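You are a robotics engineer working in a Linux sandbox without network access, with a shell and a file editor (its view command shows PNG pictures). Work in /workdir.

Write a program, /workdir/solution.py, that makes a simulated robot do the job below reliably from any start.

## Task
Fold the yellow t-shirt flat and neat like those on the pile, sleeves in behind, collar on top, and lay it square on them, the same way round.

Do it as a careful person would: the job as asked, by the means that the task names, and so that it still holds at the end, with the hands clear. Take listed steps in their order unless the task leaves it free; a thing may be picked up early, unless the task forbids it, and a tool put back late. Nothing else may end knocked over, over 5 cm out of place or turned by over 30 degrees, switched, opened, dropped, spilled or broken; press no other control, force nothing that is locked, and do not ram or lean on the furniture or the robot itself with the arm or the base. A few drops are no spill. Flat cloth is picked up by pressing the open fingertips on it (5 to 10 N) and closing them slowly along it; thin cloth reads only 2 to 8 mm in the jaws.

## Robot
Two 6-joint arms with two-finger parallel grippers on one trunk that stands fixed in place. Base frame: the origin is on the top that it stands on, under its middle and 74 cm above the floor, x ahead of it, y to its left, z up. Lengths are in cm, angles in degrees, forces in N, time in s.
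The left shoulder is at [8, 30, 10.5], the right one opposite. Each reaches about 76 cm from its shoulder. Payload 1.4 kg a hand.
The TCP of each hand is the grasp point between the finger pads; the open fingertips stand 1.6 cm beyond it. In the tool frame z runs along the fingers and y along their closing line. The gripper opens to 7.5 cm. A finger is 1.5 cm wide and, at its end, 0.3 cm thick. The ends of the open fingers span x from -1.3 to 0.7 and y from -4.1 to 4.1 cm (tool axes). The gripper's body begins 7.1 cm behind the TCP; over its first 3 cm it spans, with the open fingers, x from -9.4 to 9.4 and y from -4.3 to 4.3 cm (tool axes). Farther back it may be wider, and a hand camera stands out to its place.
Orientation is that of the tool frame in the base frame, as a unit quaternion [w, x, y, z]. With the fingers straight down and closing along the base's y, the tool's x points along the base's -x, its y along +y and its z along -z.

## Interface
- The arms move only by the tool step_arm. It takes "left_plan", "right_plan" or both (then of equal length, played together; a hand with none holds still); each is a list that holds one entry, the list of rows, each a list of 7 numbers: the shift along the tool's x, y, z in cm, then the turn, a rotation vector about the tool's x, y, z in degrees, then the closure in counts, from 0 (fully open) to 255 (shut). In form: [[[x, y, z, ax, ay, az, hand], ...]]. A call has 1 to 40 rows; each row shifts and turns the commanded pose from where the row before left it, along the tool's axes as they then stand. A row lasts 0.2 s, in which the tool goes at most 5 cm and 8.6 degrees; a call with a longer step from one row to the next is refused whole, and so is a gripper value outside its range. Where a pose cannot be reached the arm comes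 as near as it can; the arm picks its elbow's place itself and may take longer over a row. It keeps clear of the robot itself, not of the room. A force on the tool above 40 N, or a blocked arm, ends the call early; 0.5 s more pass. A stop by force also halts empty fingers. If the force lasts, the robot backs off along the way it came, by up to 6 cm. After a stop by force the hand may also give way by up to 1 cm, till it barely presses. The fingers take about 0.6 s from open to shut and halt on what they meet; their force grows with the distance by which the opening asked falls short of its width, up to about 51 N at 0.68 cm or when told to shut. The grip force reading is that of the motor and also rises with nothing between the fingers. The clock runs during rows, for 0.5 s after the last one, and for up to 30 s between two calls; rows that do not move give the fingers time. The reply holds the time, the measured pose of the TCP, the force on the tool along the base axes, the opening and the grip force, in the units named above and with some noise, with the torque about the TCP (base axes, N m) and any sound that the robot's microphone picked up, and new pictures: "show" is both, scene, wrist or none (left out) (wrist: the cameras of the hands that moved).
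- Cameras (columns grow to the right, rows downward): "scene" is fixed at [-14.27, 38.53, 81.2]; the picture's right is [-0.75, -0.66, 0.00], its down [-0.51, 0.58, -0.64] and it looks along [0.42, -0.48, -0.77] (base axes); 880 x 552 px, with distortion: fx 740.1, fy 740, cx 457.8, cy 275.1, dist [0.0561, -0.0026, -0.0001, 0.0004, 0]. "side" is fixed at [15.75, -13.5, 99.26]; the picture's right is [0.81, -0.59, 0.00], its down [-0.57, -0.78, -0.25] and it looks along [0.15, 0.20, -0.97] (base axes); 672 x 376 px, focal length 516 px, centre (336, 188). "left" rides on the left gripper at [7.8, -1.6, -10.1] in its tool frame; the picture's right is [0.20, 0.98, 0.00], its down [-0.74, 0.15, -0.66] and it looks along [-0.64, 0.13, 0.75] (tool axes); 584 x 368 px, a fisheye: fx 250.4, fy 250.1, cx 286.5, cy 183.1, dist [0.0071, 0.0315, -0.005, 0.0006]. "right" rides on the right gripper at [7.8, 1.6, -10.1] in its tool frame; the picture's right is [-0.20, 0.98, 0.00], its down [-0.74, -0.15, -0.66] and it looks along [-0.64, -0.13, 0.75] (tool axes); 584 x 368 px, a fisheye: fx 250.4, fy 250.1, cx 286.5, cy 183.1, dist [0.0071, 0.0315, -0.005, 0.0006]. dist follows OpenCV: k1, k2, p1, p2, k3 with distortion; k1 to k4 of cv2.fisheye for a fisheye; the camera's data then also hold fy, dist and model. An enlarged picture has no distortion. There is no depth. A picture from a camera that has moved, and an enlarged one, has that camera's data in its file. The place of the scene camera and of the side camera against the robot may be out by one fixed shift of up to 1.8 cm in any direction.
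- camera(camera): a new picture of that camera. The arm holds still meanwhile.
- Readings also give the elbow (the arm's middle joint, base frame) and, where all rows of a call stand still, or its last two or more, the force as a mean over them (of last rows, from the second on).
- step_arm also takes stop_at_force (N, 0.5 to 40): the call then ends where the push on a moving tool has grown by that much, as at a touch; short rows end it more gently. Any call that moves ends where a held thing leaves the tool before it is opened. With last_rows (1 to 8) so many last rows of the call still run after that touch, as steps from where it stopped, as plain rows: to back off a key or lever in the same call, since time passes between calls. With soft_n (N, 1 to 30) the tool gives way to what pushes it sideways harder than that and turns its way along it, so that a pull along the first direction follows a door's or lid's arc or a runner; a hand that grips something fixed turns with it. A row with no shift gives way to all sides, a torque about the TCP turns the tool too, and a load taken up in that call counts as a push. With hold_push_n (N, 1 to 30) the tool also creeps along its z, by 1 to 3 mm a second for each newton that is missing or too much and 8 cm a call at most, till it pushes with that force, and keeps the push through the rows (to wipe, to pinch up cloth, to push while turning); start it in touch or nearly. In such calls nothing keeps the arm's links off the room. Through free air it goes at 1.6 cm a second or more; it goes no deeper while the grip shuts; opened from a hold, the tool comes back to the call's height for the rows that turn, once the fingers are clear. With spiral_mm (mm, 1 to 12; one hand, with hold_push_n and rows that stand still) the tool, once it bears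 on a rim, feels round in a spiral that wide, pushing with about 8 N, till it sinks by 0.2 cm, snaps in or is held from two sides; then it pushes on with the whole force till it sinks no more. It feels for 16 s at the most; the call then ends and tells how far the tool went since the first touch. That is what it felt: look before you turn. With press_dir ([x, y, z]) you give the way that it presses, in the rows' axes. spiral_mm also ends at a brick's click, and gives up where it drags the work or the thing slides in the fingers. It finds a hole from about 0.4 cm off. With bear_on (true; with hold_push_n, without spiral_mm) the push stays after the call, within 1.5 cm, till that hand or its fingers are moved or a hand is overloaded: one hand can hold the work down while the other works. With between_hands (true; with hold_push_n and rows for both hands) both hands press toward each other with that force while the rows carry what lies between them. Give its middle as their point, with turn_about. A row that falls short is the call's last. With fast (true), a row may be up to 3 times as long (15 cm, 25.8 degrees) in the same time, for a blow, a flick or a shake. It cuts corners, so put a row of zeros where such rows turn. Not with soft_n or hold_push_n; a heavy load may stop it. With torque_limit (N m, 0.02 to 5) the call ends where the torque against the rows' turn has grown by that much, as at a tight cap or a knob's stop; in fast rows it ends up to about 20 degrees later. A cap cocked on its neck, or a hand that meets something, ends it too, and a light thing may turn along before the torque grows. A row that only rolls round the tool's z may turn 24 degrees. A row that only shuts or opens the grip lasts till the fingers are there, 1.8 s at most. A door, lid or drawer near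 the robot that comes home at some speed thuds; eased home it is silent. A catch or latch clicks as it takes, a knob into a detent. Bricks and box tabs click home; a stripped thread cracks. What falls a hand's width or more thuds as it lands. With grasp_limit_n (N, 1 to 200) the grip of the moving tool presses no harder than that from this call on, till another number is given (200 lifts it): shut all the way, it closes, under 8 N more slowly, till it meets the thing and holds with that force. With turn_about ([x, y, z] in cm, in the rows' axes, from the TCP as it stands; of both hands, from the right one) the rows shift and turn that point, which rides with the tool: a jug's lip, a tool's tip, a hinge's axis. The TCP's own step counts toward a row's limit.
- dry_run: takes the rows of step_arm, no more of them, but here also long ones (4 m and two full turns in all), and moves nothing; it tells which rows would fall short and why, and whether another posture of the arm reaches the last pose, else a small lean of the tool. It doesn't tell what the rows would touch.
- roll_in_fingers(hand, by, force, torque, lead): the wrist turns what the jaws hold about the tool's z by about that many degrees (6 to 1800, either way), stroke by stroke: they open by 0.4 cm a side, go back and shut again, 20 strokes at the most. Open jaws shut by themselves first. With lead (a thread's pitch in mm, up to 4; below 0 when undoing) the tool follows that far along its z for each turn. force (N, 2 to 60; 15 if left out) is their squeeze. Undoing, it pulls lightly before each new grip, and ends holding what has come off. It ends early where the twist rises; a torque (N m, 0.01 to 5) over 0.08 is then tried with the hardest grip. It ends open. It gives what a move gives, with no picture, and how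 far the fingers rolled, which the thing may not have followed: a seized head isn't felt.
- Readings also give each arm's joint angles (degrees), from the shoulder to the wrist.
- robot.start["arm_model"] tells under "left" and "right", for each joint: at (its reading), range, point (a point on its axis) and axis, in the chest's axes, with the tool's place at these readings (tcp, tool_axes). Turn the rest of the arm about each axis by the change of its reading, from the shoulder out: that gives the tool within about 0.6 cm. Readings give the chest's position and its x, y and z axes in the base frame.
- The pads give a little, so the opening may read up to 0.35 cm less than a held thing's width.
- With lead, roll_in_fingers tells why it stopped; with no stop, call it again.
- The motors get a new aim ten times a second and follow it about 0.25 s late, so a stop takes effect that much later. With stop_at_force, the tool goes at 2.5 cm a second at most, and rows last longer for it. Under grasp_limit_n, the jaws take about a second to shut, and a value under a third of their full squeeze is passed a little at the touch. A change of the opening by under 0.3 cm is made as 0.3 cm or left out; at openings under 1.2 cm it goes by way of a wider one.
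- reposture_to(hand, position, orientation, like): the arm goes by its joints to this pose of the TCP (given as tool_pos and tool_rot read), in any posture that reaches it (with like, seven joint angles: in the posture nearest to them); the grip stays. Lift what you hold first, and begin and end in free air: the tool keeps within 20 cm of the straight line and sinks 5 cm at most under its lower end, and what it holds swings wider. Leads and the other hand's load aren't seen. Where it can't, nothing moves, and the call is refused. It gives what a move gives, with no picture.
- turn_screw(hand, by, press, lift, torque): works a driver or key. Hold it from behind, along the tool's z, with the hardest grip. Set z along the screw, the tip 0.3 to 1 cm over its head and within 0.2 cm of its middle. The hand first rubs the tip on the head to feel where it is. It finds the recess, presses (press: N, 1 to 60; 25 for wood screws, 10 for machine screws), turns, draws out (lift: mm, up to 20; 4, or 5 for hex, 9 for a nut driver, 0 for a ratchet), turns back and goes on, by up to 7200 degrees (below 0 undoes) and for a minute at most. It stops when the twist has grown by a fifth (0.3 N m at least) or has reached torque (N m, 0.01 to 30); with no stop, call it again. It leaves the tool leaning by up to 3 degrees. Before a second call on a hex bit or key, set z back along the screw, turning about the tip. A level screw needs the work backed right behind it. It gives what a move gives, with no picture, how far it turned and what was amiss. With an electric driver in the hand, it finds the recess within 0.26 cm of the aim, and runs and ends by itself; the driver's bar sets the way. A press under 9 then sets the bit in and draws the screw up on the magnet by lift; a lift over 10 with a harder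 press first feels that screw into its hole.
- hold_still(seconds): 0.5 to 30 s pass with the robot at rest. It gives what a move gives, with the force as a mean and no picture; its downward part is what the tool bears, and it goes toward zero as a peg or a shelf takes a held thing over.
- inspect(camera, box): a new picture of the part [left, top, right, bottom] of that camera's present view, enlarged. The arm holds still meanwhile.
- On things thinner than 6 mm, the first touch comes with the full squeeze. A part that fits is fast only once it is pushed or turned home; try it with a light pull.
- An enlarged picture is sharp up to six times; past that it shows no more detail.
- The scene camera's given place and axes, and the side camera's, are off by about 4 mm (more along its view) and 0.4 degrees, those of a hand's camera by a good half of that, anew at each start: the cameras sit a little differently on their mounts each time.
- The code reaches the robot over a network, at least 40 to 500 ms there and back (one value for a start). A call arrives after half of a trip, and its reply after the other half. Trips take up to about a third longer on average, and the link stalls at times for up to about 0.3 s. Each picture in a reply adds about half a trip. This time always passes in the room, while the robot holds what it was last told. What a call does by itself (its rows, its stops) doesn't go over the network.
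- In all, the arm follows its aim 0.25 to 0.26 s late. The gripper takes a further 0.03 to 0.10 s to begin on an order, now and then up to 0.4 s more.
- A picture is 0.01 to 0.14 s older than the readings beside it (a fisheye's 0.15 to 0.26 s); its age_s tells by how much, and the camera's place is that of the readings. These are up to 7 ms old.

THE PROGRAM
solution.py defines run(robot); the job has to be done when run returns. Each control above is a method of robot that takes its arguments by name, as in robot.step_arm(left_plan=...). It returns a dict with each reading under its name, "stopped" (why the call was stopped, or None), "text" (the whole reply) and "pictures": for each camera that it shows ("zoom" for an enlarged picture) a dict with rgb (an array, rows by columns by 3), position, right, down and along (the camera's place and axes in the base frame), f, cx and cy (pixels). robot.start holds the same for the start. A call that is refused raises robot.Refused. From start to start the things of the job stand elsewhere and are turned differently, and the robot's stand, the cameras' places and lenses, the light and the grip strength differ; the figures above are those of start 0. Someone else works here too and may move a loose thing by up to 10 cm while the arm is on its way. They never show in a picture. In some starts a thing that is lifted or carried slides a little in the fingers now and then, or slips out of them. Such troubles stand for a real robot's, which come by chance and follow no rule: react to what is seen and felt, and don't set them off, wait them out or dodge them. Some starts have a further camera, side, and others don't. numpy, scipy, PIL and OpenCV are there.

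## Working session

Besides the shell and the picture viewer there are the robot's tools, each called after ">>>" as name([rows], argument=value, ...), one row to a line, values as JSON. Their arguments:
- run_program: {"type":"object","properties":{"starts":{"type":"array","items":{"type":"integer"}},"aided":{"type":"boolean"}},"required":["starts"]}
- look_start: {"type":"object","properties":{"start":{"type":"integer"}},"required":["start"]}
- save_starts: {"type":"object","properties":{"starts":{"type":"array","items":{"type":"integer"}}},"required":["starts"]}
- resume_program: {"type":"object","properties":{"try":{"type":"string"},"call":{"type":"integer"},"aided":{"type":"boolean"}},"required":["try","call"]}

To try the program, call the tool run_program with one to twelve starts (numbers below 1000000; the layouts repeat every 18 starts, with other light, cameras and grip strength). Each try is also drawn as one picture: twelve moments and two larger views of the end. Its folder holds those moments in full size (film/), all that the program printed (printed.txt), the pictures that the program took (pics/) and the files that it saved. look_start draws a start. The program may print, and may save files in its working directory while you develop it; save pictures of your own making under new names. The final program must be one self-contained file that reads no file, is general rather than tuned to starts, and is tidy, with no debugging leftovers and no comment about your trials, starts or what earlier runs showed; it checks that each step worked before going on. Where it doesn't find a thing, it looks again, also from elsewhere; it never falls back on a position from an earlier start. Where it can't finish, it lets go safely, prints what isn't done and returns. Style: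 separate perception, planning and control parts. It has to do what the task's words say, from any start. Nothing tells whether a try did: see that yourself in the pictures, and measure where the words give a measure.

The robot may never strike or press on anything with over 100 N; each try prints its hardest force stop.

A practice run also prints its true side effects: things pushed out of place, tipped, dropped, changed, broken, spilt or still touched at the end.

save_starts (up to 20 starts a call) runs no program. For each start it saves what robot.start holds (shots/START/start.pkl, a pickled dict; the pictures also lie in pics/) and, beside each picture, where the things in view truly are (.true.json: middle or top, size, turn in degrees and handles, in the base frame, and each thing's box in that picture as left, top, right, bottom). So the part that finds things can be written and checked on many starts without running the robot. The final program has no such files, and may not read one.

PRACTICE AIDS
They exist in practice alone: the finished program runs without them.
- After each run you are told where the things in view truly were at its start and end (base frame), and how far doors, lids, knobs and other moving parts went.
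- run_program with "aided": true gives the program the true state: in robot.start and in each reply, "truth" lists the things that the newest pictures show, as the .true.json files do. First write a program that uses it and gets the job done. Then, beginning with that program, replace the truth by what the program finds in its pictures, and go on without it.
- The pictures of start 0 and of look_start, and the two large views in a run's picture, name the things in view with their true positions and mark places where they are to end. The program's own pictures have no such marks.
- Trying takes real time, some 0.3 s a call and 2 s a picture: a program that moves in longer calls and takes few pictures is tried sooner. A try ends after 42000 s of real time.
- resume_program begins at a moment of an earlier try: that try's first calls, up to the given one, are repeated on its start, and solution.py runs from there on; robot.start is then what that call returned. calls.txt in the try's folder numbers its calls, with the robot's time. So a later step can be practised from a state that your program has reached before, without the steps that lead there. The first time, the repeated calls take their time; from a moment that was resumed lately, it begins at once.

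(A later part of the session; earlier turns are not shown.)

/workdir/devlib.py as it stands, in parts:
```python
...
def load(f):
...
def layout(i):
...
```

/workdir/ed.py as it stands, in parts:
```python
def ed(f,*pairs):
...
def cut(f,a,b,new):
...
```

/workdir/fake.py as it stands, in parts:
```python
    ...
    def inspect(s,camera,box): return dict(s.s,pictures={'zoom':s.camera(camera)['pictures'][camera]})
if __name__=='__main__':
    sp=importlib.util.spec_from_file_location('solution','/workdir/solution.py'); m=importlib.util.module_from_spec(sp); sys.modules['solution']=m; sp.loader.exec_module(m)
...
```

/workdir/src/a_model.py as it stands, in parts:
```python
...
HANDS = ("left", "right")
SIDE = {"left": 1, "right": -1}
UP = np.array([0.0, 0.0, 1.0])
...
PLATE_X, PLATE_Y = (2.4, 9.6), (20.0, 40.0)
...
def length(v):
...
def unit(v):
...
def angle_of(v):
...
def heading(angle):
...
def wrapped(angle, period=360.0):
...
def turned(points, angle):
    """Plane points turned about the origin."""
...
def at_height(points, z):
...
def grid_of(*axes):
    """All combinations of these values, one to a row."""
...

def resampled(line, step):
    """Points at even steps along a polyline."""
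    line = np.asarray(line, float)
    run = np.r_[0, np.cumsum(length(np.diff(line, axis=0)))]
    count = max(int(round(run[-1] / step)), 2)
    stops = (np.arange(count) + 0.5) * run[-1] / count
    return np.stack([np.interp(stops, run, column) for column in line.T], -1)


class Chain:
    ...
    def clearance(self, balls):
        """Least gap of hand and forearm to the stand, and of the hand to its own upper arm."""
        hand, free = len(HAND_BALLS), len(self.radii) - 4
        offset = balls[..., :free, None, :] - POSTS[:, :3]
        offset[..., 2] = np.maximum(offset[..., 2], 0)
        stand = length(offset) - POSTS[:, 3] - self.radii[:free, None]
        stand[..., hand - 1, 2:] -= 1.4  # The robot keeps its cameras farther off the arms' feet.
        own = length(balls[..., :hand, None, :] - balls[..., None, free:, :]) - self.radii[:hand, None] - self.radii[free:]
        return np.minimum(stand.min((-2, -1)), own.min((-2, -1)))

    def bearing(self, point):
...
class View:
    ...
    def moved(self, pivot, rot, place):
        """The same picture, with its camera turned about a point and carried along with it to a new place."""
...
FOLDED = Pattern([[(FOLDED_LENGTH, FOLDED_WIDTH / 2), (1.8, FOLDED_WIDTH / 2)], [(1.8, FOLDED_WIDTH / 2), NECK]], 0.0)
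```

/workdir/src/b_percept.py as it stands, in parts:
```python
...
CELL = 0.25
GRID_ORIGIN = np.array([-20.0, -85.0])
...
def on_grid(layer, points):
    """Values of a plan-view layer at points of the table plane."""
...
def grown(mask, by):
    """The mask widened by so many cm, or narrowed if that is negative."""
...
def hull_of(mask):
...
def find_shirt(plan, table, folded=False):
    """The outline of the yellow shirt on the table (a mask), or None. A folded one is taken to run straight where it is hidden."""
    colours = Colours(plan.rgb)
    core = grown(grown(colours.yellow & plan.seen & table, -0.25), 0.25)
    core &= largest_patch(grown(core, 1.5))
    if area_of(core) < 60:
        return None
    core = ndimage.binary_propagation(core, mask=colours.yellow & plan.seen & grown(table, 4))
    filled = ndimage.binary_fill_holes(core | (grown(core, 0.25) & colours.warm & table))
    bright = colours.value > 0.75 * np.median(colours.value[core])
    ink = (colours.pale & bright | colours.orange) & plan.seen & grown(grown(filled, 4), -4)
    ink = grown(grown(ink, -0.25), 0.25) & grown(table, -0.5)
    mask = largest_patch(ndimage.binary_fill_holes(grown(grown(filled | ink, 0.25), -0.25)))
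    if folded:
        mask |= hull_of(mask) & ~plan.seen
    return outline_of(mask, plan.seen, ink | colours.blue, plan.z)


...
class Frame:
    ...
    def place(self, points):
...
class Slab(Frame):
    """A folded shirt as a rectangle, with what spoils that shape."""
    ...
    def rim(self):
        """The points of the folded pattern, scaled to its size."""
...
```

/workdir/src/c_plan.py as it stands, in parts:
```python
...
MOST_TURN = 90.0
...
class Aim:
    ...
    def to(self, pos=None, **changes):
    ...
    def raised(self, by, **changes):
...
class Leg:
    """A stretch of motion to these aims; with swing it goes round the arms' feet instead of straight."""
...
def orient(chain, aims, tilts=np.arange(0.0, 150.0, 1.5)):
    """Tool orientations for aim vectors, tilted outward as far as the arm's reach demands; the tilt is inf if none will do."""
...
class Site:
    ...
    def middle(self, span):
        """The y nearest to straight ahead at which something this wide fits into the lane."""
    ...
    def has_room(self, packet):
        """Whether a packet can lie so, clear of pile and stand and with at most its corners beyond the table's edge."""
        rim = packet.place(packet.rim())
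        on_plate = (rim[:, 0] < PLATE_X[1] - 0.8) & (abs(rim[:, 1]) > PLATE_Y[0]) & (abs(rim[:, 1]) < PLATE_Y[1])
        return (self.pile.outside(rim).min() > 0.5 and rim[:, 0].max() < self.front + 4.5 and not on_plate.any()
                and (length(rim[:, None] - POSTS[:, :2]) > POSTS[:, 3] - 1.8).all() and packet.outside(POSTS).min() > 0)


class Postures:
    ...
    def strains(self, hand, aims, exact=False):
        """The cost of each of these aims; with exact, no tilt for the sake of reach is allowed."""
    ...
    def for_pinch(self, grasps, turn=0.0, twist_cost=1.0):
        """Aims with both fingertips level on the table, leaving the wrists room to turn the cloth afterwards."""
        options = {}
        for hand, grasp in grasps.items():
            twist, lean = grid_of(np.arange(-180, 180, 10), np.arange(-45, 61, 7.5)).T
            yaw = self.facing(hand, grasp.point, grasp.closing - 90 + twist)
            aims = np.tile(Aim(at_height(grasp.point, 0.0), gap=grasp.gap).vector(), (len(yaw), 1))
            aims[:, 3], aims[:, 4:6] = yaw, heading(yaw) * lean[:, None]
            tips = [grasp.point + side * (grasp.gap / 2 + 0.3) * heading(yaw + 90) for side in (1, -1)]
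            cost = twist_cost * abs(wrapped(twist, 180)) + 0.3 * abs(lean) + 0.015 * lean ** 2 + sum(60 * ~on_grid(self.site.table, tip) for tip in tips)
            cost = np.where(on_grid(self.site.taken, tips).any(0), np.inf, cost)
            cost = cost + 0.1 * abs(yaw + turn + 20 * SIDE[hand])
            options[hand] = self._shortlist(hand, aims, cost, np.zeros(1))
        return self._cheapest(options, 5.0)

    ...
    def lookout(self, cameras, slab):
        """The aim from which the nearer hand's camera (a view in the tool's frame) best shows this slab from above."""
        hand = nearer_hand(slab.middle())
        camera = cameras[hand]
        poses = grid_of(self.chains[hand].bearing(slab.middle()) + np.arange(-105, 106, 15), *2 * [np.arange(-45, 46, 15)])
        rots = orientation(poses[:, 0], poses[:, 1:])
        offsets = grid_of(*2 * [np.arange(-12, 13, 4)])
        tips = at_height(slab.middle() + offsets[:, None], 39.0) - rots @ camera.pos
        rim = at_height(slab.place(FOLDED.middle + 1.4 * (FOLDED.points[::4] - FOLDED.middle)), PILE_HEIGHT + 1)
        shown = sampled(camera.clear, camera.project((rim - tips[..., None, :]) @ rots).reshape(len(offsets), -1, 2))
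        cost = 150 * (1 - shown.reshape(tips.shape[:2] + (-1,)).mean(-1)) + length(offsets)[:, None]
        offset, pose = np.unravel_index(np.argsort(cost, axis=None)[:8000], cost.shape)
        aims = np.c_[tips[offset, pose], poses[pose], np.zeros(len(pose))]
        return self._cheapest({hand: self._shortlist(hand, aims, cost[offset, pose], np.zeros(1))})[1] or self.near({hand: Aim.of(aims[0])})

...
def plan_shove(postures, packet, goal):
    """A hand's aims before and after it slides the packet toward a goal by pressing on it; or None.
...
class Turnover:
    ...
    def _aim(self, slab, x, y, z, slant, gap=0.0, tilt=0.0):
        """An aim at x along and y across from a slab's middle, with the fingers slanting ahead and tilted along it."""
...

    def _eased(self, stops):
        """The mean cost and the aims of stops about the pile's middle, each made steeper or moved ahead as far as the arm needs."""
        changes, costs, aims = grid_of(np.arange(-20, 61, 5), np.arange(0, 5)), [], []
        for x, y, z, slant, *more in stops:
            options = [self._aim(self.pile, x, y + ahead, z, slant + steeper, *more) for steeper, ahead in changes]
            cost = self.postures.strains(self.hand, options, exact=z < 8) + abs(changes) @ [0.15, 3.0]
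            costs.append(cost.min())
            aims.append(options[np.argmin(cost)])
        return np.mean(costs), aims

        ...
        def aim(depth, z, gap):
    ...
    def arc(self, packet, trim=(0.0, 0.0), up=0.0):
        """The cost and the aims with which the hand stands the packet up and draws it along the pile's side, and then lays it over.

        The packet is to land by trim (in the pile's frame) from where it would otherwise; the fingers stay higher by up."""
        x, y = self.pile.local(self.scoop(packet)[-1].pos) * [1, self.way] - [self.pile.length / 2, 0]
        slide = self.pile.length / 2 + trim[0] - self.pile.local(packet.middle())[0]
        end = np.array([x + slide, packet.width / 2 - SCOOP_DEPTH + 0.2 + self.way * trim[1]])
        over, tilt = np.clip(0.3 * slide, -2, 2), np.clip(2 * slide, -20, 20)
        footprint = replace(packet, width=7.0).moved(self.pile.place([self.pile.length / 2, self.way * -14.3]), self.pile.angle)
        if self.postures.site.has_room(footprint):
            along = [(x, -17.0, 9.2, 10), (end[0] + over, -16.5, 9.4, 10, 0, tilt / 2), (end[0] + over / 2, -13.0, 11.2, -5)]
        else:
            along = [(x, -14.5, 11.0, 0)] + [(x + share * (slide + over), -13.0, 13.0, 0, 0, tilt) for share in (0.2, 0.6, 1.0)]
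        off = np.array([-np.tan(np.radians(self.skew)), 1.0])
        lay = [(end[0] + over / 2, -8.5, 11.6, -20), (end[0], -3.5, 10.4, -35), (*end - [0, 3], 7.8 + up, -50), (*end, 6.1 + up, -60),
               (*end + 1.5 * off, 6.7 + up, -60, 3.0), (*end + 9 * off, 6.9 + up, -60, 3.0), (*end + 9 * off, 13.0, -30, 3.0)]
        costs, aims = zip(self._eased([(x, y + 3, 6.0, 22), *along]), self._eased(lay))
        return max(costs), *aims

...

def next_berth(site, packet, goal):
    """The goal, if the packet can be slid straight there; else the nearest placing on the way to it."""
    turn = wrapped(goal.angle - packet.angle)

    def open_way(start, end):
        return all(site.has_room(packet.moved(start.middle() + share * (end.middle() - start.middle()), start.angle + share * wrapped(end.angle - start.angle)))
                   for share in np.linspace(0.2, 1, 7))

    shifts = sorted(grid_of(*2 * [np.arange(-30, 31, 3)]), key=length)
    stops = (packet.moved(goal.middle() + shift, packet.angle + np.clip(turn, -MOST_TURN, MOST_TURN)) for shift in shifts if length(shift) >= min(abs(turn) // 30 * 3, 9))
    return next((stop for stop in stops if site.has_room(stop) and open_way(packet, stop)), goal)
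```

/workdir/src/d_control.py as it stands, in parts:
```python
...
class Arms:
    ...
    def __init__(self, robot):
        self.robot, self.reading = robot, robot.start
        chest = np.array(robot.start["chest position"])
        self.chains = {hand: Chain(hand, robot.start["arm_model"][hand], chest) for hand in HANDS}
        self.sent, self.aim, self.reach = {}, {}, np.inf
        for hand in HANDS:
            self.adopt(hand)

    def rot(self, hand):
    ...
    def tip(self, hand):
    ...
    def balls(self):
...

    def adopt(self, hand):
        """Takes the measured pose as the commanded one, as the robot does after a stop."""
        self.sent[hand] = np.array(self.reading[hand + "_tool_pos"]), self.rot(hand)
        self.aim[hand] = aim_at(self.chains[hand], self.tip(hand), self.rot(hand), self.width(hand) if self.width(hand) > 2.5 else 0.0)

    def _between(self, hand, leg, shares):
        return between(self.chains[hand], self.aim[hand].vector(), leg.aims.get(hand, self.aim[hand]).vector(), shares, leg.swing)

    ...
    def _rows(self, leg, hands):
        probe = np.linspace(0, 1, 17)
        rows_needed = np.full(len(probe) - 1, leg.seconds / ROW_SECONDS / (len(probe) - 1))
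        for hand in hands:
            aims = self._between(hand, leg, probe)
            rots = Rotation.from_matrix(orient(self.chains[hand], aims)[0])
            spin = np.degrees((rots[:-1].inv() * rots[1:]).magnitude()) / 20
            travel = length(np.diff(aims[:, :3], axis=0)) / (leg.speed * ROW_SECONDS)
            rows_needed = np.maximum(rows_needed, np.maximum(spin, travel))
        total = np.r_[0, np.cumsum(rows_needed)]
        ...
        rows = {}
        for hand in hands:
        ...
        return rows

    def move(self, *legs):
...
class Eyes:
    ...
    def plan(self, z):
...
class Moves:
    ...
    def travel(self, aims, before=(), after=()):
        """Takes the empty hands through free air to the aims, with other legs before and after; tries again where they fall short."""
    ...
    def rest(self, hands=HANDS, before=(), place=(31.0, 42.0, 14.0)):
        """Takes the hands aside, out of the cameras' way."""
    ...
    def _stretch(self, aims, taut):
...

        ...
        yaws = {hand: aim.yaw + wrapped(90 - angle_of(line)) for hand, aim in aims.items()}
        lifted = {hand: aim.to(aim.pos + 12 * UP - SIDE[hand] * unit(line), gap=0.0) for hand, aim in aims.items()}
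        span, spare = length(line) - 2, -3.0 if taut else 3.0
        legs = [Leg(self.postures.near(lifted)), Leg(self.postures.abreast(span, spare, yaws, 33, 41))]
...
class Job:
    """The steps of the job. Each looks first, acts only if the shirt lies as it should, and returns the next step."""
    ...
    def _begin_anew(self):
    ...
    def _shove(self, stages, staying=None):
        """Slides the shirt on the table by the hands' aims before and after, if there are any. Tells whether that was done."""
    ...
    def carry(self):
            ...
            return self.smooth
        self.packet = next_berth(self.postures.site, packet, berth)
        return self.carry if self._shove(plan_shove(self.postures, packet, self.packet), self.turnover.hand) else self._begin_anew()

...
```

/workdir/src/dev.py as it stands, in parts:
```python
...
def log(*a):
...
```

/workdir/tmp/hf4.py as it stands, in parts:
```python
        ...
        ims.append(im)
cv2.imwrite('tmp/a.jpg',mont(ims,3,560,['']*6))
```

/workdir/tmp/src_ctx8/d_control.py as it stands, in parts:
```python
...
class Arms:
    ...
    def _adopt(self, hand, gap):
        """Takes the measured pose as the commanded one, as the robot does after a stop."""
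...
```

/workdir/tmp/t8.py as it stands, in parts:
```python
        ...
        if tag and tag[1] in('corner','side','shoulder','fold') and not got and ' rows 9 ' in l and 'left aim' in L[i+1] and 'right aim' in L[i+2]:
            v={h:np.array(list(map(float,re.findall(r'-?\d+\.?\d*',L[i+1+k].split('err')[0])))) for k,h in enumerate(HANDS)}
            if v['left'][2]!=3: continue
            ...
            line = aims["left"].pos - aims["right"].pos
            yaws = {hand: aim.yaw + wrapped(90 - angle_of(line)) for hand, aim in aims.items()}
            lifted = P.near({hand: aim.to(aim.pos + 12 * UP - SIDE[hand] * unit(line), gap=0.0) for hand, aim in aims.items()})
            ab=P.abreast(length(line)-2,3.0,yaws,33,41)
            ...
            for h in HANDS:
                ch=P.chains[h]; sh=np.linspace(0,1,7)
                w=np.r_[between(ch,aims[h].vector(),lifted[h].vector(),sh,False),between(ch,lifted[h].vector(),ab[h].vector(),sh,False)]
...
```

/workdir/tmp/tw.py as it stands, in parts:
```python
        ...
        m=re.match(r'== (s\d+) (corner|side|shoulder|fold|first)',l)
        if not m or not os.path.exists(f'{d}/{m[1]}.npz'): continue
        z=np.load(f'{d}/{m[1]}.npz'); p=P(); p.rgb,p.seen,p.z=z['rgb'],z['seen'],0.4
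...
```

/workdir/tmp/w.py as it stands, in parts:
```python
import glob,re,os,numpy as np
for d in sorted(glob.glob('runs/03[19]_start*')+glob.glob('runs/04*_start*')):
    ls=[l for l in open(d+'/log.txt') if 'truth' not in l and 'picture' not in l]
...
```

```bash
cd /workdir && cat > tmp/t10.py <<'E'
exec(open('devlib.py').read())
import re
res=[]
P=layout(0)[2]
for d in sorted(glob.glob('runs/04[01]_start*'))+sorted(glob.glob('runs/03[0-9]_start*')):
    if not os.path.exists(d+'/log.txt'): continue
    L=[l for l in open(d+'/log.txt').read().split('\n') if 'truth' not in l]
    T=[i for i,l in enumerate(L) if l.startswith('t=')]
    for i,n in zip(T,T[1:]):
        l=L[i]
        for x in L[i+1:i+3]:
            m=re.match(r'\s+(left|right) aim \[(.*?)\] err \[(.*?)\] w (\S+)',x)
            if not m: break
            h=m[1]; v=np.array(list(map(float,m[2].split())))
            if len(v)!=7 or v[2]!=2.5 or v[6]<3: continue
            ch=P.chains[h]; r=length(v[:2]-ch.foot)
            if r>19: continue
            bad=[re.search(h+r" hand out of reach[^)]*?\((row \d+)[^)]*robot's body",q) for q in (l,L[n])]
            tips=np.array([v[:2]+s*v[6]/2*heading(v[3]+90) for s in (1,-1)]); tips[:,1]=abs(tips[:,1])
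            dp=length(np.maximum(np.c_[tips[:,0]-9.6,np.maximum(20-tips[:,1],tips[:,1]-40)],0)).min()
            v[2]=0; B=ch.balls(v[:3],orient(ch,v[None])[0][0])
            res.append((round(dp,1),[b and b[1] for b in bad],round(r,1),round(SIDE[h]*wrapped(v[3]-ch.bearing(v))),round(SIDE[h]*ch.bearing(v)),'cl',round(float(ch.clearance(B)),1),v,d[5:]))
res.sort(key=lambda r:r[0])
for r in res[:40]: print(*r)
E
python tmp/t10.py
```

```text
0.8 ['row 10', 'row 10'] 12.9 -72 -61 cl 2.3 [ 12.2 -18.7   0.  133.8  -0.    0.    5. ] 041_start117
0.8 ['row 10', 'row 11'] 12.9 -72 -61 cl 2.3 [ 12.2 -18.7   0.  133.8  -0.    0.    5. ] 041_start117
0.8 ['row 11', None] 12.9 -72 -61 cl 2.3 [ 12.2 -18.7   0.  133.8  -0.    0.    5. ] 041_start117
1.3 [None, 'row 1'] 13.9 -56 -63 cl 0.7 [  12.4   17.7    0.  -118.1   -0.    -0.     5. ] 040_start99
1.3 [None, 'row 1'] 14.3 -57 -61 cl 1.2 [  12.9   17.5    0.  -118.1   -0.    -0.     6. ] 040_start99
1.5 [None, 'row 1'] 12.4 -55 -53 cl 0.4 [ 13.5 -20.1   0.  108.    4.6 -14.3   5. ] 040_start84
1.5 [None, 'row 1'] 12.8 -56 -51 cl 0.2 [ 14.  -20.    0.  107.6   2.3  -7.1   6. ] 040_start84
1.6 [None, 'row 1'] 13.3 -57 -50 cl 0.5 [ 14.5 -19.8   0.  107.6  -0.    0.    7. ] 040_start84
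1.6 [None, 'row 4'] 14.2 -67 -61 cl 2.6 [  12.8   17.5    0.  -128.    -0.    -0.     5. ] 041_start94
1.8 [None, 'row 1'] 13.1 -75 -56 cl 2.4 [ 13.3 -19.1   0.  131.3  -0.    0.    5. ] 041_start94
1.9 [None, None] 14.3 -59 -59 cl 1.6 [  13.4   17.7    0.  -118.3   -0.    -0.     5. ] 041_start106
2.0 [None, None] 14.0 -58 -56 cl 1.2 [  13.8   18.4    0.  -114.4   -0.    -0.     5. ] 039_start54
2.1 [None, None] 13.9 -60 -56 cl 1.4 [  13.9   18.5    0.  -115.5   -0.    -0.     5. ] 031_start45
2.3 [None, None] 13.0 91 -56 cl 1.7 [ 13.3 -19.2   0.  -34.5  -6.2   4.2   5. ] 040_start84
2.3 [None, None] 14.9 -58 -52 cl 1.9 [ 15.1 -18.2   0.  110.9  -0.    0.    7. ] 031_start45
2.6 [None, None] 14.6 91 -59 cl 2.6 [13.5 17.4  0.  32.1  0.   0.   5. ] 041_start103
2.8 [None, None] 14.3 92 -57 cl 2.3 [ 13.8 -18.    0.  -34.6   0.   -0.    5. ] 031_start50
2.9 [None, None] 14.3 -29 -56 cl 1.7 [ 14.1  18.2   0.  -84.6  -2.1  22.4   5. ] 041_start115
3.0 [None, None] 14.0 73 -59 cl 3.3 [ 13.2 -18.    0.  -14.2   0.   -0.    5. ] 040_start81
3.1 [None, None] 13.2 87 -52 cl 1.7 [14.1 19.6  0.  34.6  0.   0.   5. ] 040_start76
3.1 [None, None] 13.0 87 -51 cl 1.5 [14.2 19.9  0.  36.   0.   0.   5. ] 031_start45
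3.2 [None, None] 15.6 96 -60 cl 3.2 [13.9 16.5  0.  35.9  0.   0.   5. ] 040_start85
3.2 [None, None] 14.8 100 -55 cl 2.1 [14.6 17.9  0.  45.3  0.   0.   5. ] 040_start99
3.3 [None, None] 13.1 86 -51 cl 1.6 [14.3 19.9  0.  35.2  0.   0.   5. ] 040_start76
3.5 [None, None] 16.1 103 -53 cl 3.1 [ 15.8 -17.2   0.  -50.6   0.   -0.    7. ] 040_start99
3.5 [None, None] 13.6 85 -49 cl 2.2 [ 14.9 -19.7   0.  -35.7   0.   -0.    6. ] 031_start48
3.5 [None, None] 12.6 80 -48 cl 1.6 [14.4 20.6  0.  31.4  0.   0.   5. ] 031_start51
3.6 [None, None] 14.7 94 -51 cl 2.5 [15.3 18.6  0.  43.4  0.   0.   6. ] 031_start44
3.6 [None, None] 13.2 84 -49 cl 1.9 [ 14.7 -20.1   0.  -35.7   0.   -0.    5. ] 031_start48
3.7 [None, None] 12.4 78 -46 cl 1.9 [14.6 21.1  0.  32.2 -6.3 -4.   5. ] 041_start94
3.8 [None, None] 13.5 82 -50 cl 2.4 [14.7 19.6  0.  32.   0.   0.   5. ] 040_start76
3.8 [None, None] 16.7 99 -63 cl 4.1 [ 13.6 -15.1   0.  -35.5   0.   -0.    5. ] 041_start117
3.8 [None, None] 14.9 -83 -52 cl 3.6 [  15.2   18.3    0.  -134.9   -0.    -0.     5. ] 031_start44
3.9 [None, None] 14.7 -9 -62 cl 1.9 [ 13.   17.1   0.  -70.5  -7.5  21.2   5. ] 041_start93
4.0 [None, None] 13.1 -75 -42 cl 2.4 [  15.8   21.3    0.  -116.2   -0.    -0.     5. ] 031_start51
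4.2 [None, None] 16.7 -50 -64 cl 2.0 [  13.3   15.     0.  -114.1   -0.    -0.     5. ] 040_start79
4.2 [None, None] 14.4 93 -49 cl 2.2 [ 15.5 -19.2   0.  -44.4   0.   -0.    5. ] 031_start48
4.3 [None, None] 14.7 66 -56 cl 4.4 [14.3 17.9  0.  10.3  0.   0.   5. ] 040_start76
4.3 [None, None] 13.4 -82 -42 cl 2.2 [ 16.  -21.1   0.  124.1  -0.    0.    5. ] 031_start44
4.4 [None, None] 13.5 14 -49 cl 3.0 [ 14.8 -19.8   0.   35.6 -24.4 -17.5   5. ] 039_start61
```

```bash
cd /workdir && cp -r src tmp/src_ctx12 && cat ed.py build.py && cat > exp/repo.py <<'E'
def run(robot):
    job = Job(robot); arms = job.arms
    job.moves.rest()
    for k in range(2):
        for h in HANDS:
            pos, rot = arms.sent[h]
            arms.sent[h] = pos + [1.0, -1.0, 2.0], rot
        arms.move(Leg(dict(arms.aim)))
        for h in HANDS:
            pos, rot = arms.sent[h]
            try:
                r = robot.reposture_to(hand=h, position=[float(v) for v in pos], orientation=[float(v) for v in np.roll(Rotation.from_matrix(rot).as_quat(), 1)], like=list(arms.reading[h + "_joint angles"]))
                arms.reading = r; log(r["text"]); log(h, arms.tip(h) - arms.aim[h].pos)
            except robot.Refused as e:
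                log("REFUSED", e)
        arms.move(Leg({h: a.raised(6.0) for h, a in arms.aim.items()}))
        job.moves.rest()
    r = robot.dry_run(left_plan=[[[0, 0, 1, 0, 0, 0, 0]]]); log(r)
E
python build.py exp/repo.py
```

```text
def ed(f,*pairs):
    f='/workdir/src/'+{'a':'a_model.py','b':'b_percept.py','c':'c_plan.py','d':'d_control.py'}.get(f,f); s=open(f).read()
    for a,b in zip(pairs[::2],pairs[1::2]):
        assert s.count(a)==1,(s.count(a),a); s=s.replace(a,b)
    open(f,'w').write(s)
def cut(f,a,b,new):
    f='/workdir/src/'+{'a':'a_model.py','b':'b_percept.py','c':'c_plan.py','d':'d_control.py'}.get(f,f); s=open(f).read(); i=s.index(a); j=s.index(b,i) if b else len(s); open(f,'w').write(s[:i]+new+s[j:])
import glob,sys
src=''.join(open(f).read()+'\n' for f in sorted(glob.glob('/workdir/src/[a-d]_*.py')))
if 'final' in sys.argv:
    src=''.join(l for l in src.splitlines(True) if not l.rstrip().endswith('# dev')).rstrip()+'\n'
else:
    src+=open('/workdir/src/dev.py').read()
    for a in sys.argv[1:]: src+=open(a).read()
open('/workdir/solution.py','w').write(src)
```

>>> run_program(starts=[0], aided=true)

```text
start 0: the program ran to its end; ended at 16 s after 16 calls; force stops 0; side effects: none; picture: runs/042_start0/film.png
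truly, at the start (base frame, cm): yellow t-shirt middle [24.2, 17.5, 3.6], its own corners (two of the hem, then the upper outer ends) [[24.3, 18.5, 2.4], [23.5, 18.8, 0.1], [24.7, 12.7, 0.1], [17.4, 25.2, 0.1]], the middle of its top edge [17.5, 15.3, 0.5], 18% lying open; folded teal t-shirt middle [24.0, 51.3, 3.1], turned 87.0 degrees; folded red t-shirt middle [24.2, 52.4, 1.0], turned 85.0 degrees
truly, at the end (base frame, cm): yellow t-shirt middle [24.2, 17.5, 3.6], its own corners (two of the hem, then the upper outer ends) [[24.3, 18.5, 2.4], [23.5, 18.8, 0.1], [24.7, 12.7, 0.1], [17.4, 25.2, 0.1]], the middle of its top edge [17.5, 15.3, 0.5], 18% lying open; folded teal t-shirt middle [24.0, 51.3, 3.1], turned 87.0 degrees; folded red t-shirt middle [24.2, 52.4, 1.0], turned 85.0 degrees
```

```bash
cd /workdir && grep -v truth runs/042_start0/log.txt | grep -vE "^(chest|left_(w|t|g|e)|right_(w|t|g|e))" | cut -c1-400
```

```text
      picture 1 left t=None
      picture 2 right t=None
      picture 3 side t=None
      picture 4 scene t=None
t=3.4 rows 2 sim 3.4 real 1 
    left aim [ 31.   42.   14.  -10.    0.    0.    4.5] err [0.5 0.1 0.1] w 4.46 F [1.3, 0.3, 1.8]
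    right aim [ 31.  -42.   14.   10.    0.    0.    4.5] err [ 0.6 -0.1  0.3] w 4.45 F [1.1, -1.4, 2.5]
t=4.5 rows 1 sim 1.1 real 1 
    left aim [ 31.   42.   14.  -10.    0.    0.    4.5] err [-1.2  0.8 -2.4] w 4.46 F [2.6, 1.3, 1.7]
    right aim [ 31.  -42.   14.   10.    0.    0.    4.5] err [-1.3  0.7 -2.2] w 4.45 F [3.3, -1.9, 0.7]
time: 5.5
left_joint angles: [-21.5, 8.9, 0.0, 88.6, 82.0, 90.0, -32.2]
right_joint angles: [-20.6, 7.3, 0.0, 95.0, 78.7, 90.3, -30.4]
left [ 0.1  0.2 -0.3]
time: 6.7
left_joint angles: [-21.5, 8.9, 0.0, 88.6, 82.7, 90.0, -32.0]
right_joint angles: [-20.9, 7.9, 0.0, 88.7, 81.8, 90.4, -30.4]
right [0.2 0.  0.1]
t=7.9 rows 2 sim 1.2 real 1 
    left aim [ 31.   42.   20.  -10.    0.    0.    4.5] err [ 0.1 -0.  -0.2] w 4.46 F [-1.1, -0.4, -0.7]
    right aim [ 31.  -42.   20.   10.    0.    0.    4.5] err [-0.   0.2 -0.3] w 4.45 F [-1.7, -0.1, -1.0]
t=9.6 rows 4 sim 1.7 real 1 
    left aim [ 31.   42.   14.  -10.    0.    0.    4.5] err [0.3 0.2 0.7] w 4.46 F [0.6, -0.3, 1.4]
    right aim [ 31.  -42.   14.   10.    0.    0.    4.5] err [ 0.4 -0.1  0.7] w 4.45 F [0.4, -0.6, 1.5]
t=10.6 rows 1 sim 1.0 real 1 
    left aim [ 31.   42.   14.  -10.    0.    0.    4.5] err [-1.3  0.8 -1.9] w 4.46 F [2.8, 0.6, 0.7]
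    right aim [ 31.  -42.   14.   10.    0.    0.    4.5] err [-1.4  0.9 -2. ] w 4.45 F [2.9, -1.8, 0.3]
time: 11.8
left_joint angles: [-21.5, 8.1, 0.0, 88.8, 81.9, 90.4, -32.1]
right_joint angles: [-20.3, 6.6, 0.0, 95.1, 79.0, 90.5, -30.6]
left [ 0.1  0.3 -0. ]
time: 12.9
left_joint angles: [-21.5, 8.1, 0.0, 88.8, 82.7, 90.4, -31.9]
right_joint angles: [-20.9, 7.7, 0.0, 88.9, 81.7, 90.5, -30.7]
right [ 0.2 -0.   0.1]
t=14.2 rows 2 sim 1.3 real 1 
    left aim [ 31.   42.   20.  -10.    0.    0.    4.5] err [-0.1  0.2 -0.4] w 4.46 F [-1.6, 0.3, -1.4]
    right aim [ 31.  -42.   20.   10.    0.    0.    4.5] err [-0.1  0.2 -0.2] w 4.45 F [-1.7, 0.5, -0.5]
t=15.9 rows 4 sim 1.7 real 1 
    left aim [ 31.   42.   14.  -10.    0.    0.    4.5] err [0.3 0.4 0.6] w 4.46 F [0.0, 0.9, 1.2]
    right aim [ 31.  -42.   14.   10.    0.    0.    4.5] err [ 0.2 -0.   0.5] w 4.45 F [0.8, 0.2, 0.5]
```

```bash
cd /workdir && cat > tmp/e1.py <<'E'
from ed import *
ed('a','''        stand[..., hand - 1, 2:] -= 1.4  # The robot keeps its cameras farther off the arms' feet.
''','',
'''def resampled(line, step):''','''def plate_gap(points):
    """How far points of the table plane lie from the plates under the arms; negative on them."""
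    plate = np.array([PLATE_X, PLATE_Y])
    beyond = abs(np.stack([points[..., 0], abs(points[..., 1])], -1) - plate.mean(1)) - np.ptp(plate, axis=1) / 2
    return length(np.maximum(beyond, 0)) + np.minimum(beyond.max(-1), 0)


def resampled(line, step):''')
ed('c','''        on_plate = (rim[:, 0] < PLATE_X[1] - 0.8) & (abs(rim[:, 1]) > PLATE_Y[0]) & (abs(rim[:, 1]) < PLATE_Y[1])
''','',
'and not on_plate.any()','and plate_gap(rim).min() > -0.8',
'''            tips = [grasp.point + side * (grasp.gap / 2 + 0.3) * heading(yaw + 90) for side in (1, -1)]
''','''            tips = np.array([grasp.point + side * (grasp.gap / 2 + 0.3) * heading(yaw + 90) for side in (1, -1)])
''',
'''np.where(on_grid(self.site.taken, tips).any(0), np.inf, cost)''','''np.where((on_grid(self.site.taken, tips) | (plate_gap(tips) < 2.0)).any(0), np.inf, cost)''',
'''    def _eased(self, stops):
        """The mean cost and the aims of stops about the pile's middle, each made steeper or moved ahead as far as the arm needs."""
        changes, costs, aims = grid_of(np.arange(-20, 61, 5), np.arange(0, 5)), [], []
        for x, y, z, slant, *more in stops:
            options = [self._aim(self.pile, x, y + ahead, z, slant + steeper, *more) for steeper, ahead in changes]
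            cost = self.postures.strains(self.hand, options, exact=z < 8) + abs(changes) @ [0.15, 3.0]
''','''    def _eased(self, stops, aheads=(0,), tilts=(0,)):
        """The mean cost and the aims of stops about the pile's middle, each moved ahead, steepened or tilted as the arm needs."""
        changes, costs, aims = grid_of([0], aheads, [0], np.arange(-20, 61, 5), [0], tilts), [], []
        for stop in stops:
            options = [self._aim(self.pile, *option) for option in np.pad(stop, (0, 6 - len(stop))) + changes]
            cost = self.postures.strains(self.hand, options, exact=stop[2] < 8) + abs(changes) @ [0, 3.0, 0, 0.15, 0, 1.0]
''',
'''zip(self._eased([(x, y + 3, 6.0, 22), *along]), self._eased(lay))''','''zip(self._eased([(x, y + 3, 6.0, 22), *along], aheads=range(5)), self._eased(lay, tilts=(0, -10, 10)))''',
'''offsets[:, None], 39.0)''','''offsets[:, None], 45.0)''')
cut('c','def next_berth(',None,'''def plan_carry(postures, packet, goal):
    """The placing nearest to the goal to which a hand can slide the packet straight, and its aims for that (None if there is none)."""
    turn = wrapped(goal.angle - packet.angle)
    for shift in sorted(grid_of(*2 * [np.arange(-30, 31, 3)]), key=length):
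        way = [packet.moved(packet.middle() + share * (goal.middle() + shift - packet.middle()),
                            packet.angle + share * np.clip(turn, -MOST_TURN, MOST_TURN)) for share in np.linspace(1, 0.2, 7)]
        stages = length(shift) >= min(abs(turn) // 30 * 3, 9) and all(map(postures.site.has_room, way)) and plan_shove(postures, packet, way[0])
        if stages:
            return way[0], stages
    return goal, plan_shove(postures, packet, goal)
''')
ed('d','''        self.packet = next_berth(self.postures.site, packet, berth)
        return self.carry if self._shove(plan_shove(self.postures, packet, self.packet), self.turnover.hand) else self._begin_anew()''',
'''        self.packet, stages = plan_carry(self.postures, packet, berth)
        return self.carry if self._shove(stages, self.turnover.hand) else self._begin_anew()''',
'''        self.sent, self.aim, self.reach = {}, {}, np.inf
        for hand in HANDS:
            self.adopt(hand)
''','''        self.sent, self.aim, self.astray, self.reach = {}, {}, set(), np.inf
        for hand in HANDS:
            self._adopt(hand)
''',
'''    def adopt(self, hand):
        """Takes the measured pose as the commanded one, as the robot does after a stop."""''','''    def _adopt(self, hand):
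        """Takes the measured pose as the commanded one, much as the robot does after a stop."""''',
'''    def _between(self, hand, leg, shares):''','''    def realign(self, hand):
        """In free air: makes the robot's command for a hand that was stopped the same again as the one kept here."""
        pos, rot = self.sent[hand]
        try:
            self.reading = self.robot.reposture_to(hand=hand, position=pos.tolist(), like=list(self.reading[hand + "_joint angles"]),
                                                   orientation=np.roll(Rotation.from_matrix(rot).as_quat(), 1).tolist())
            self.astray.discard(hand)
            log("NOTE realigned", hand, self.tip(hand) - self.aim[hand].pos)  # dev
        except self.robot.Refused:
            self._adopt(hand)

    def _between(self, hand, leg, shares):''',
'''                for hand in hands:
                    self.adopt(hand)
''','''                self.astray.update(hands)
                for hand in hands:
                    self._adopt(hand)
''',
'''        for hand in hands:
            if length(self.arms.tip(hand) - aims[hand].pos) > 2.2:
                log("TROUBLE resync", hand)  # dev
                self.arms.adopt(hand)
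                self.travel({hand: aims[hand]})
''','''        for hand in hands:
            if hand in self.arms.astray or length(self.arms.tip(hand) - aims[hand].pos) > 2.2:
                self.arms.realign(hand)
''',
'''        lifted = {hand: aim.to(aim.pos + 12 * UP - SIDE[hand] * unit(line), gap=0.0) for hand, aim in aims.items()}
''','''        swing = at_height(turned(line[:2], 0.2 * turn) - line[:2], 0.0) / 2
        lifted = {hand: aim.to(aim.pos + 12 * UP + SIDE[hand] * (swing - unit(line)), gap=0.0) for hand, aim in aims.items()}
''',
'''        yaws = {hand: aim.yaw + wrapped(90 - angle_of(line)) for hand, aim in aims.items()}
''','''        turn = wrapped(90 - angle_of(line))
        yaws = {hand: aim.yaw + turn for hand, aim in aims.items()}
''')
E
PYTHONPATH=. python tmp/e1.py && sed -i 's/lifted = P.near({hand: aim.to(aim.pos + 12 \* UP - SIDE\[hand\] \* unit(line)/swing = at_height(turned(line[:2], 0.2 * wrapped(90 - angle_of(line))) - line[:2], 0.0) \/ 2; lifted = P.near({hand: aim.to(aim.pos + 12 * UP + SIDE[hand] * (swing-unit(line))/; s/np.linspace(0,1,7)/np.linspace(0,1,13)**1.5/' tmp/t8.py && python tmp/t8.py | cut -c1-220 && python tmp/t5.py 2 13 4 1 7 11 16 9
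```

```text
93
2.9 3.1 runs/041_start93 ['s10', 'side'] [ 6.   6.   5.9  5.8  5.7  5.6  5.5  5.5  5.4  5.   4.7  4.5  4.4  4.4  4.   3.5  2.9  3.3  4.8  6.4  8.3 10.5 12.3 14.1 16.3 18.7] .6 real 44 
3.7 3.6 runs/041_start107 ['s07', 'side'] [ 5.3  5.2  5.1  4.9  4.8  4.7  4.5  4.5  4.5  4.5  4.3  4.   3.8  3.8  3.8  3.7  3.9  4.   4.3  4.6  5.6  7.1  9.  11.3 14.3 17.7] 8 real 52 
4.3 2.1 runs/041_start94 ['s11', 'side'] [ 5.2  5.1  5.   4.9  4.8  4.6  4.5  4.4  4.3  5.4  6.8  8.4 10.  10.  10.6 11.7 13.5 14.8 16.1 17.6 18.8 19.9 21.  22.  23.2 24.6] .1 real 50 
4.5 2.3 runs/041_start92 ['s06', 'corner'] [ 5.6  5.5  5.4  5.3  5.2  5.   4.9  4.7  4.6  4.5  4.8  5.6  7.   7.   7.9  9.  10.7 12.1 13.7 15.4 16.6 17.5 18.4 19.2 20.1 20.9] 3 real 26 
4.8 3.2 runs/041_start117 ['s19', 'side'] [ 5.5  5.4  5.4  5.3  5.2  5.1  5.   4.9  4.9  4.8  4.8  5.6  6.6  6.6  7.3  8.2  9.7 11.3 12.6 14.5 15.9 16.7 17.8 18.7 19.8 20.9] .1 real 39 
5.2 3.8 runs/041_start97 ['s08', 'side'] [ 5.6  5.6  5.5  5.4  5.3  5.2  5.2  5.3  5.5  5.7  5.7  5.5  5.5  5.5  5.5  6.4  7.1  7.3  7.5  8.   8.7  9.9 11.3 13.1 15.5 18.2] 5 real 46 
5.2 4.6 runs/041_start94 ['s09', 'shoulder'] [ 5.2  5.4  5.6  5.7  5.8  6.   6.2  6.6  7.1  7.7  8.   8.2  8.6  8.6  8.8  9.2 10.  11.  10.9 10.1 10.5 11.6 13.1 14.4 15.9 17.7] 2.7 real 62 
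5.6 4.2 runs/041_start97 ['s07', 'corner'] [ 7.2  7.2  7.1  6.9  6.8  6.6  6.5  6.3  6.1  5.9  5.7  5.6  5.9  5.9  6.3  7.   8.1  9.5 11.2 13.  15.  16.5 17.6 18.5 19.5 20.4] 1 real 25 
6.0 10.7 runs/041_start107 ['s14', 'corner'] [ 7.4  7.4  7.3  7.1  7.   6.8  6.6  6.4  6.2  6.1  6.   6.1  6.2  6.2  6.7  7.1  7.8  8.7 10.  11.5 12.4 13.5 14.5 15.8 17.  18.3] .3 real 38 
6.0 1.6 runs/041_start117 ['s06', 'side'] [ 6.1  6.1  6.1  6.   6.   6.   6.   6.   6.   6.2  6.6  7.4  8.6  8.6  9.   9.9 11.5 12.6 14.5 16.1 17.1 18.  19.1 20.2 21.4 22.6] 4 real 34 
6.3 6.9 runs/041_start94 ['s23', 'shoulder'] [ 6.3  6.5  6.8  7.   7.3  7.6  8.   8.1  8.3  8.6  9.   9.5 10.1 10.1 10.3 10.9 11.2 11.4 10.6 10.5 11.7 13.2 14.9 16.8 18.5 20.6] 1.5 real 13 stopped in row 5 (right hand): 
6.5 4.1 runs/041_start95 ['s09', 'corner'] [ 8.5  8.4  8.3  8.2  8.   7.9  7.7  7.5  7.3  7.   6.8  6.6  6.5  6.5  7.   8.1  9.1 10.9 12.6 14.3 16.1 17.5 18.5 19.4 20.4 21.2] 1 real 38 
7.0 2.1 runs/041_start104 ['s07', 'corner'] [ 8.3  8.2  8.1  8.   7.9  7.7  7.5  7.4  7.2  7.   7.2  7.8  8.7  8.7  9.3 10.3 11.4 13.  14.6 16.4 18.  18.9 19.9 20.9 21.9 22.9] 5 real 29 
7.2 1.8 runs/041_start115 ['s07', 'corner'] [ 8.4  8.3  8.2  8.1  8.   7.8  7.7  7.5  7.4  7.2  7.5  7.9  8.6  8.6  9.3 10.1 11.1 12.8 14.7 16.2 18.  19.1 20.1 21.1 22.1 23.1] 2 real 23 
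8.1 1.5 runs/041_start94 ['s22', 'side'] 3.5 real 13 
6.0 1.6 runs/041_start117 ['s06', 'side'] 4 real 34 
11.3 1.7 runs/041_start115 ['s09', 'side'] 1 real 33 
7.2 1.8 runs/041_start115 ['s07', 'corner'] 2 real 23 
12.2 1.9 runs/041_start93 ['s09', 'corner'] .4 real 47 
25.4 1.9 runs/041_start94 ['s21', 'corner'] .7 real 18 
7.0 2.1 runs/041_start104 ['s07', 'corner'] 5 real 29 
4.3 2.1 runs/041_start94 ['s11', 'side'] .1 real 50 
13 roll 1 sl 30 sk 30 off 0.0 c 4 | -22/22 -17/10 -16/10 -13/-5 | -8/-20 -3/-30 1/-30 4/-75 6/-70 13/-55 13/-30  5s
13 roll 1 sl 30 sk 30 off 0.0 c 1 | -22/22 -17/10 -17/10 -13/-5 | -9/-20 -4/-35 1/-50 4/-60 6/-60 13/-50 13/-30  5s
4 roll 1 sl 45 sk 0 off 4.5 c 5 | -22/22 -17/5 -13/-10 -13/-5 | -9/-10 -3/-10 1/-17 4/-19 6/-15 13/-9 13/5  5s
4 roll 1 sl 45 sk 0 off 1.5 c 5 | -22/37 -17/-10 -16/-10 -13/-5 | -8/-10 -3/-10 1/-18 4/-19 6/-15 13/-5 13/5  5s
1 roll 1 sl 40 sk 30 off 0.0 c 1 | -22/22 -17/10 -16/10 -13/-5 | -8/-20 -4/-35 1/-50 4/-60 6/-60 13/-40 13/-25  4s
1 roll 1 sl 40 sk 30 off 0.0 c 0 | -22/22 -17/10 -16/10 -13/-5 | -8/-20 -3/-35 1/-50 4/-60 6/-60 13/-44 13/-25  4s
7 roll 1 sl 45 sk 10 off 19.5 c 10 | -23/57 -14/0 -13/1 -9/13 -9/11 | -8/9 -3/-7 1/-15 4/-18 6/-15 13/-9 13/1  5s
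7 roll 1 sl 45 sk 0 off 19.5 c 11 | -23/42 -14/0 -12/7 -9/20 -9/10 | -8/5 -3/-5 1/-17 4/-19 6/-17 13/-10 13/0  5s
11 roll 1 sl 30 sk 10 off 0.0 c 3 | -22/22 -17/10 -17/10 -13/-5 | -9/-20 -4/-35 1/-50 4/-49 6/-44 13/-30 13/-10  4s
11 roll 1 sl 30 sk 10 off 0.0 c 2 | -22/22 -17/10 -17/10 -13/-5 | -9/-15 -3/-35 1/-49 4/-45 6/-43 13/-29 13/-10  4s
16 roll 1 sl 40 sk 20 off 0.0 c 3 | -22/22 -17/10 -17/10 -13/-5 | -9/-20 -4/-35 1/-49 4/-45 6/-43 13/-29 13/-15  4s
16 roll 1 sl 40 sk 20 off 0.0 c 2 | -22/22 -17/10 -16/10 -13/-5 | -9/-5 -4/-35 1/-50 4/-49 6/-44 13/-30 13/-15  4s
9 roll -1 sl 45 sk 0 off -18.0 c 6 | -23/52 -15/0 -13/13 -11/16 -10/10 | -9/0 -4/-10 1/-15 4/-17 6/-15 13/-9 13/5  5s
9 roll -1 sl 45 sk 0 off -19.5 c 7 | -23/57 -15/0 -13/13 -11/18 -10/10 | -9/0 -4/-10 1/-15 4/-17 6/-15 13/-7 13/5  4s
```

```bash
cd /workdir && PYTHONPATH=. python - <<'E'
from ed import *
ed('b','''        mask |= hull_of(mask) & ~plan.seen
''','''        mask = ndimage.binary_fill_holes(mask | hull_of(mask) & (~plan.seen | grown(ink & colours.pale, 5)))
''','A folded one is taken to run straight where it is hidden.','A folded one runs straight where hidden or printed.')
E
cat > tmp/laid.py <<'E'
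exec(open('devlib.py').read())
import re
class PV: pass
def laid_items(pats=('runs/03[5-9]*','runs/04*')):
    for d in sorted(sum((glob.glob(p) for p in pats),[])):
        if not os.path.exists(d+'/log.txt'): continue
        L=open(d+'/log.txt').read().split('\n')
        for i,l in enumerate(L):
            m=re.match(r'== (s\d+) laid \[\s*(\S+)\s+(\S+?)\s*\] (\S+)',l)
            if not m: continue
            v=list(map(float,re.findall(r'-?\d+\.?\d*',L[i-1]))); s=Slab(np.array(v[:2]),v[2],v[7],v[8])
            ang=s.angle-float(m[4]); pile=Slab(np.zeros(2),0).moved(s.middle()-turned([float(m[2]),float(m[3])],ang),ang)
            z=np.load(f'{d}/{m[1]}.npz'); p=PV(); p.rgb,p.seen,p.z=z['rgb'],z['seen'],5.8
            yield d[5:].replace('_start','/')+m[1],p,pile,L[i+1]
def upright(img,pile,k=8,r=(16,14)):
    g=np.stack(np.meshgrid(np.arange(-r[0],r[0],1/k),np.arange(-r[1],r[1],1/k),indexing='ij'),-1)+FOLDED.middle
    c=((pile.place(g)-GRID_ORIGIN)/CELL).astype(np.float32)
    return cv2.remap(img,c[...,1],c[...,0],cv2.INTER_CUBIC)
def sheet(ims,cols,f='tmp/a.jpg'):
    ims=ims+[0*ims[0]]*(-len(ims)%cols)
    cv2.imwrite(f,np.vstack([np.hstack(ims[i:i+cols]) for i in range(0,len(ims),cols)]))
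def label(im,t,y=12): cv2.putText(im,t,(2,y),0,.42,(0,0,0),3); cv2.putText(im,t,(2,y),0,.42,(255,255,255),1); return im
if __name__=='__main__' and sys.argv[0].endswith('laid.py'):
    ims=[label(upright(p.rgb[...,::-1].copy(),pile),n) for n,p,pile,_ in laid_items()]
    print(len(ims)); sheet(ims,8)
E
python tmp/laid.py
```

```text
47
```

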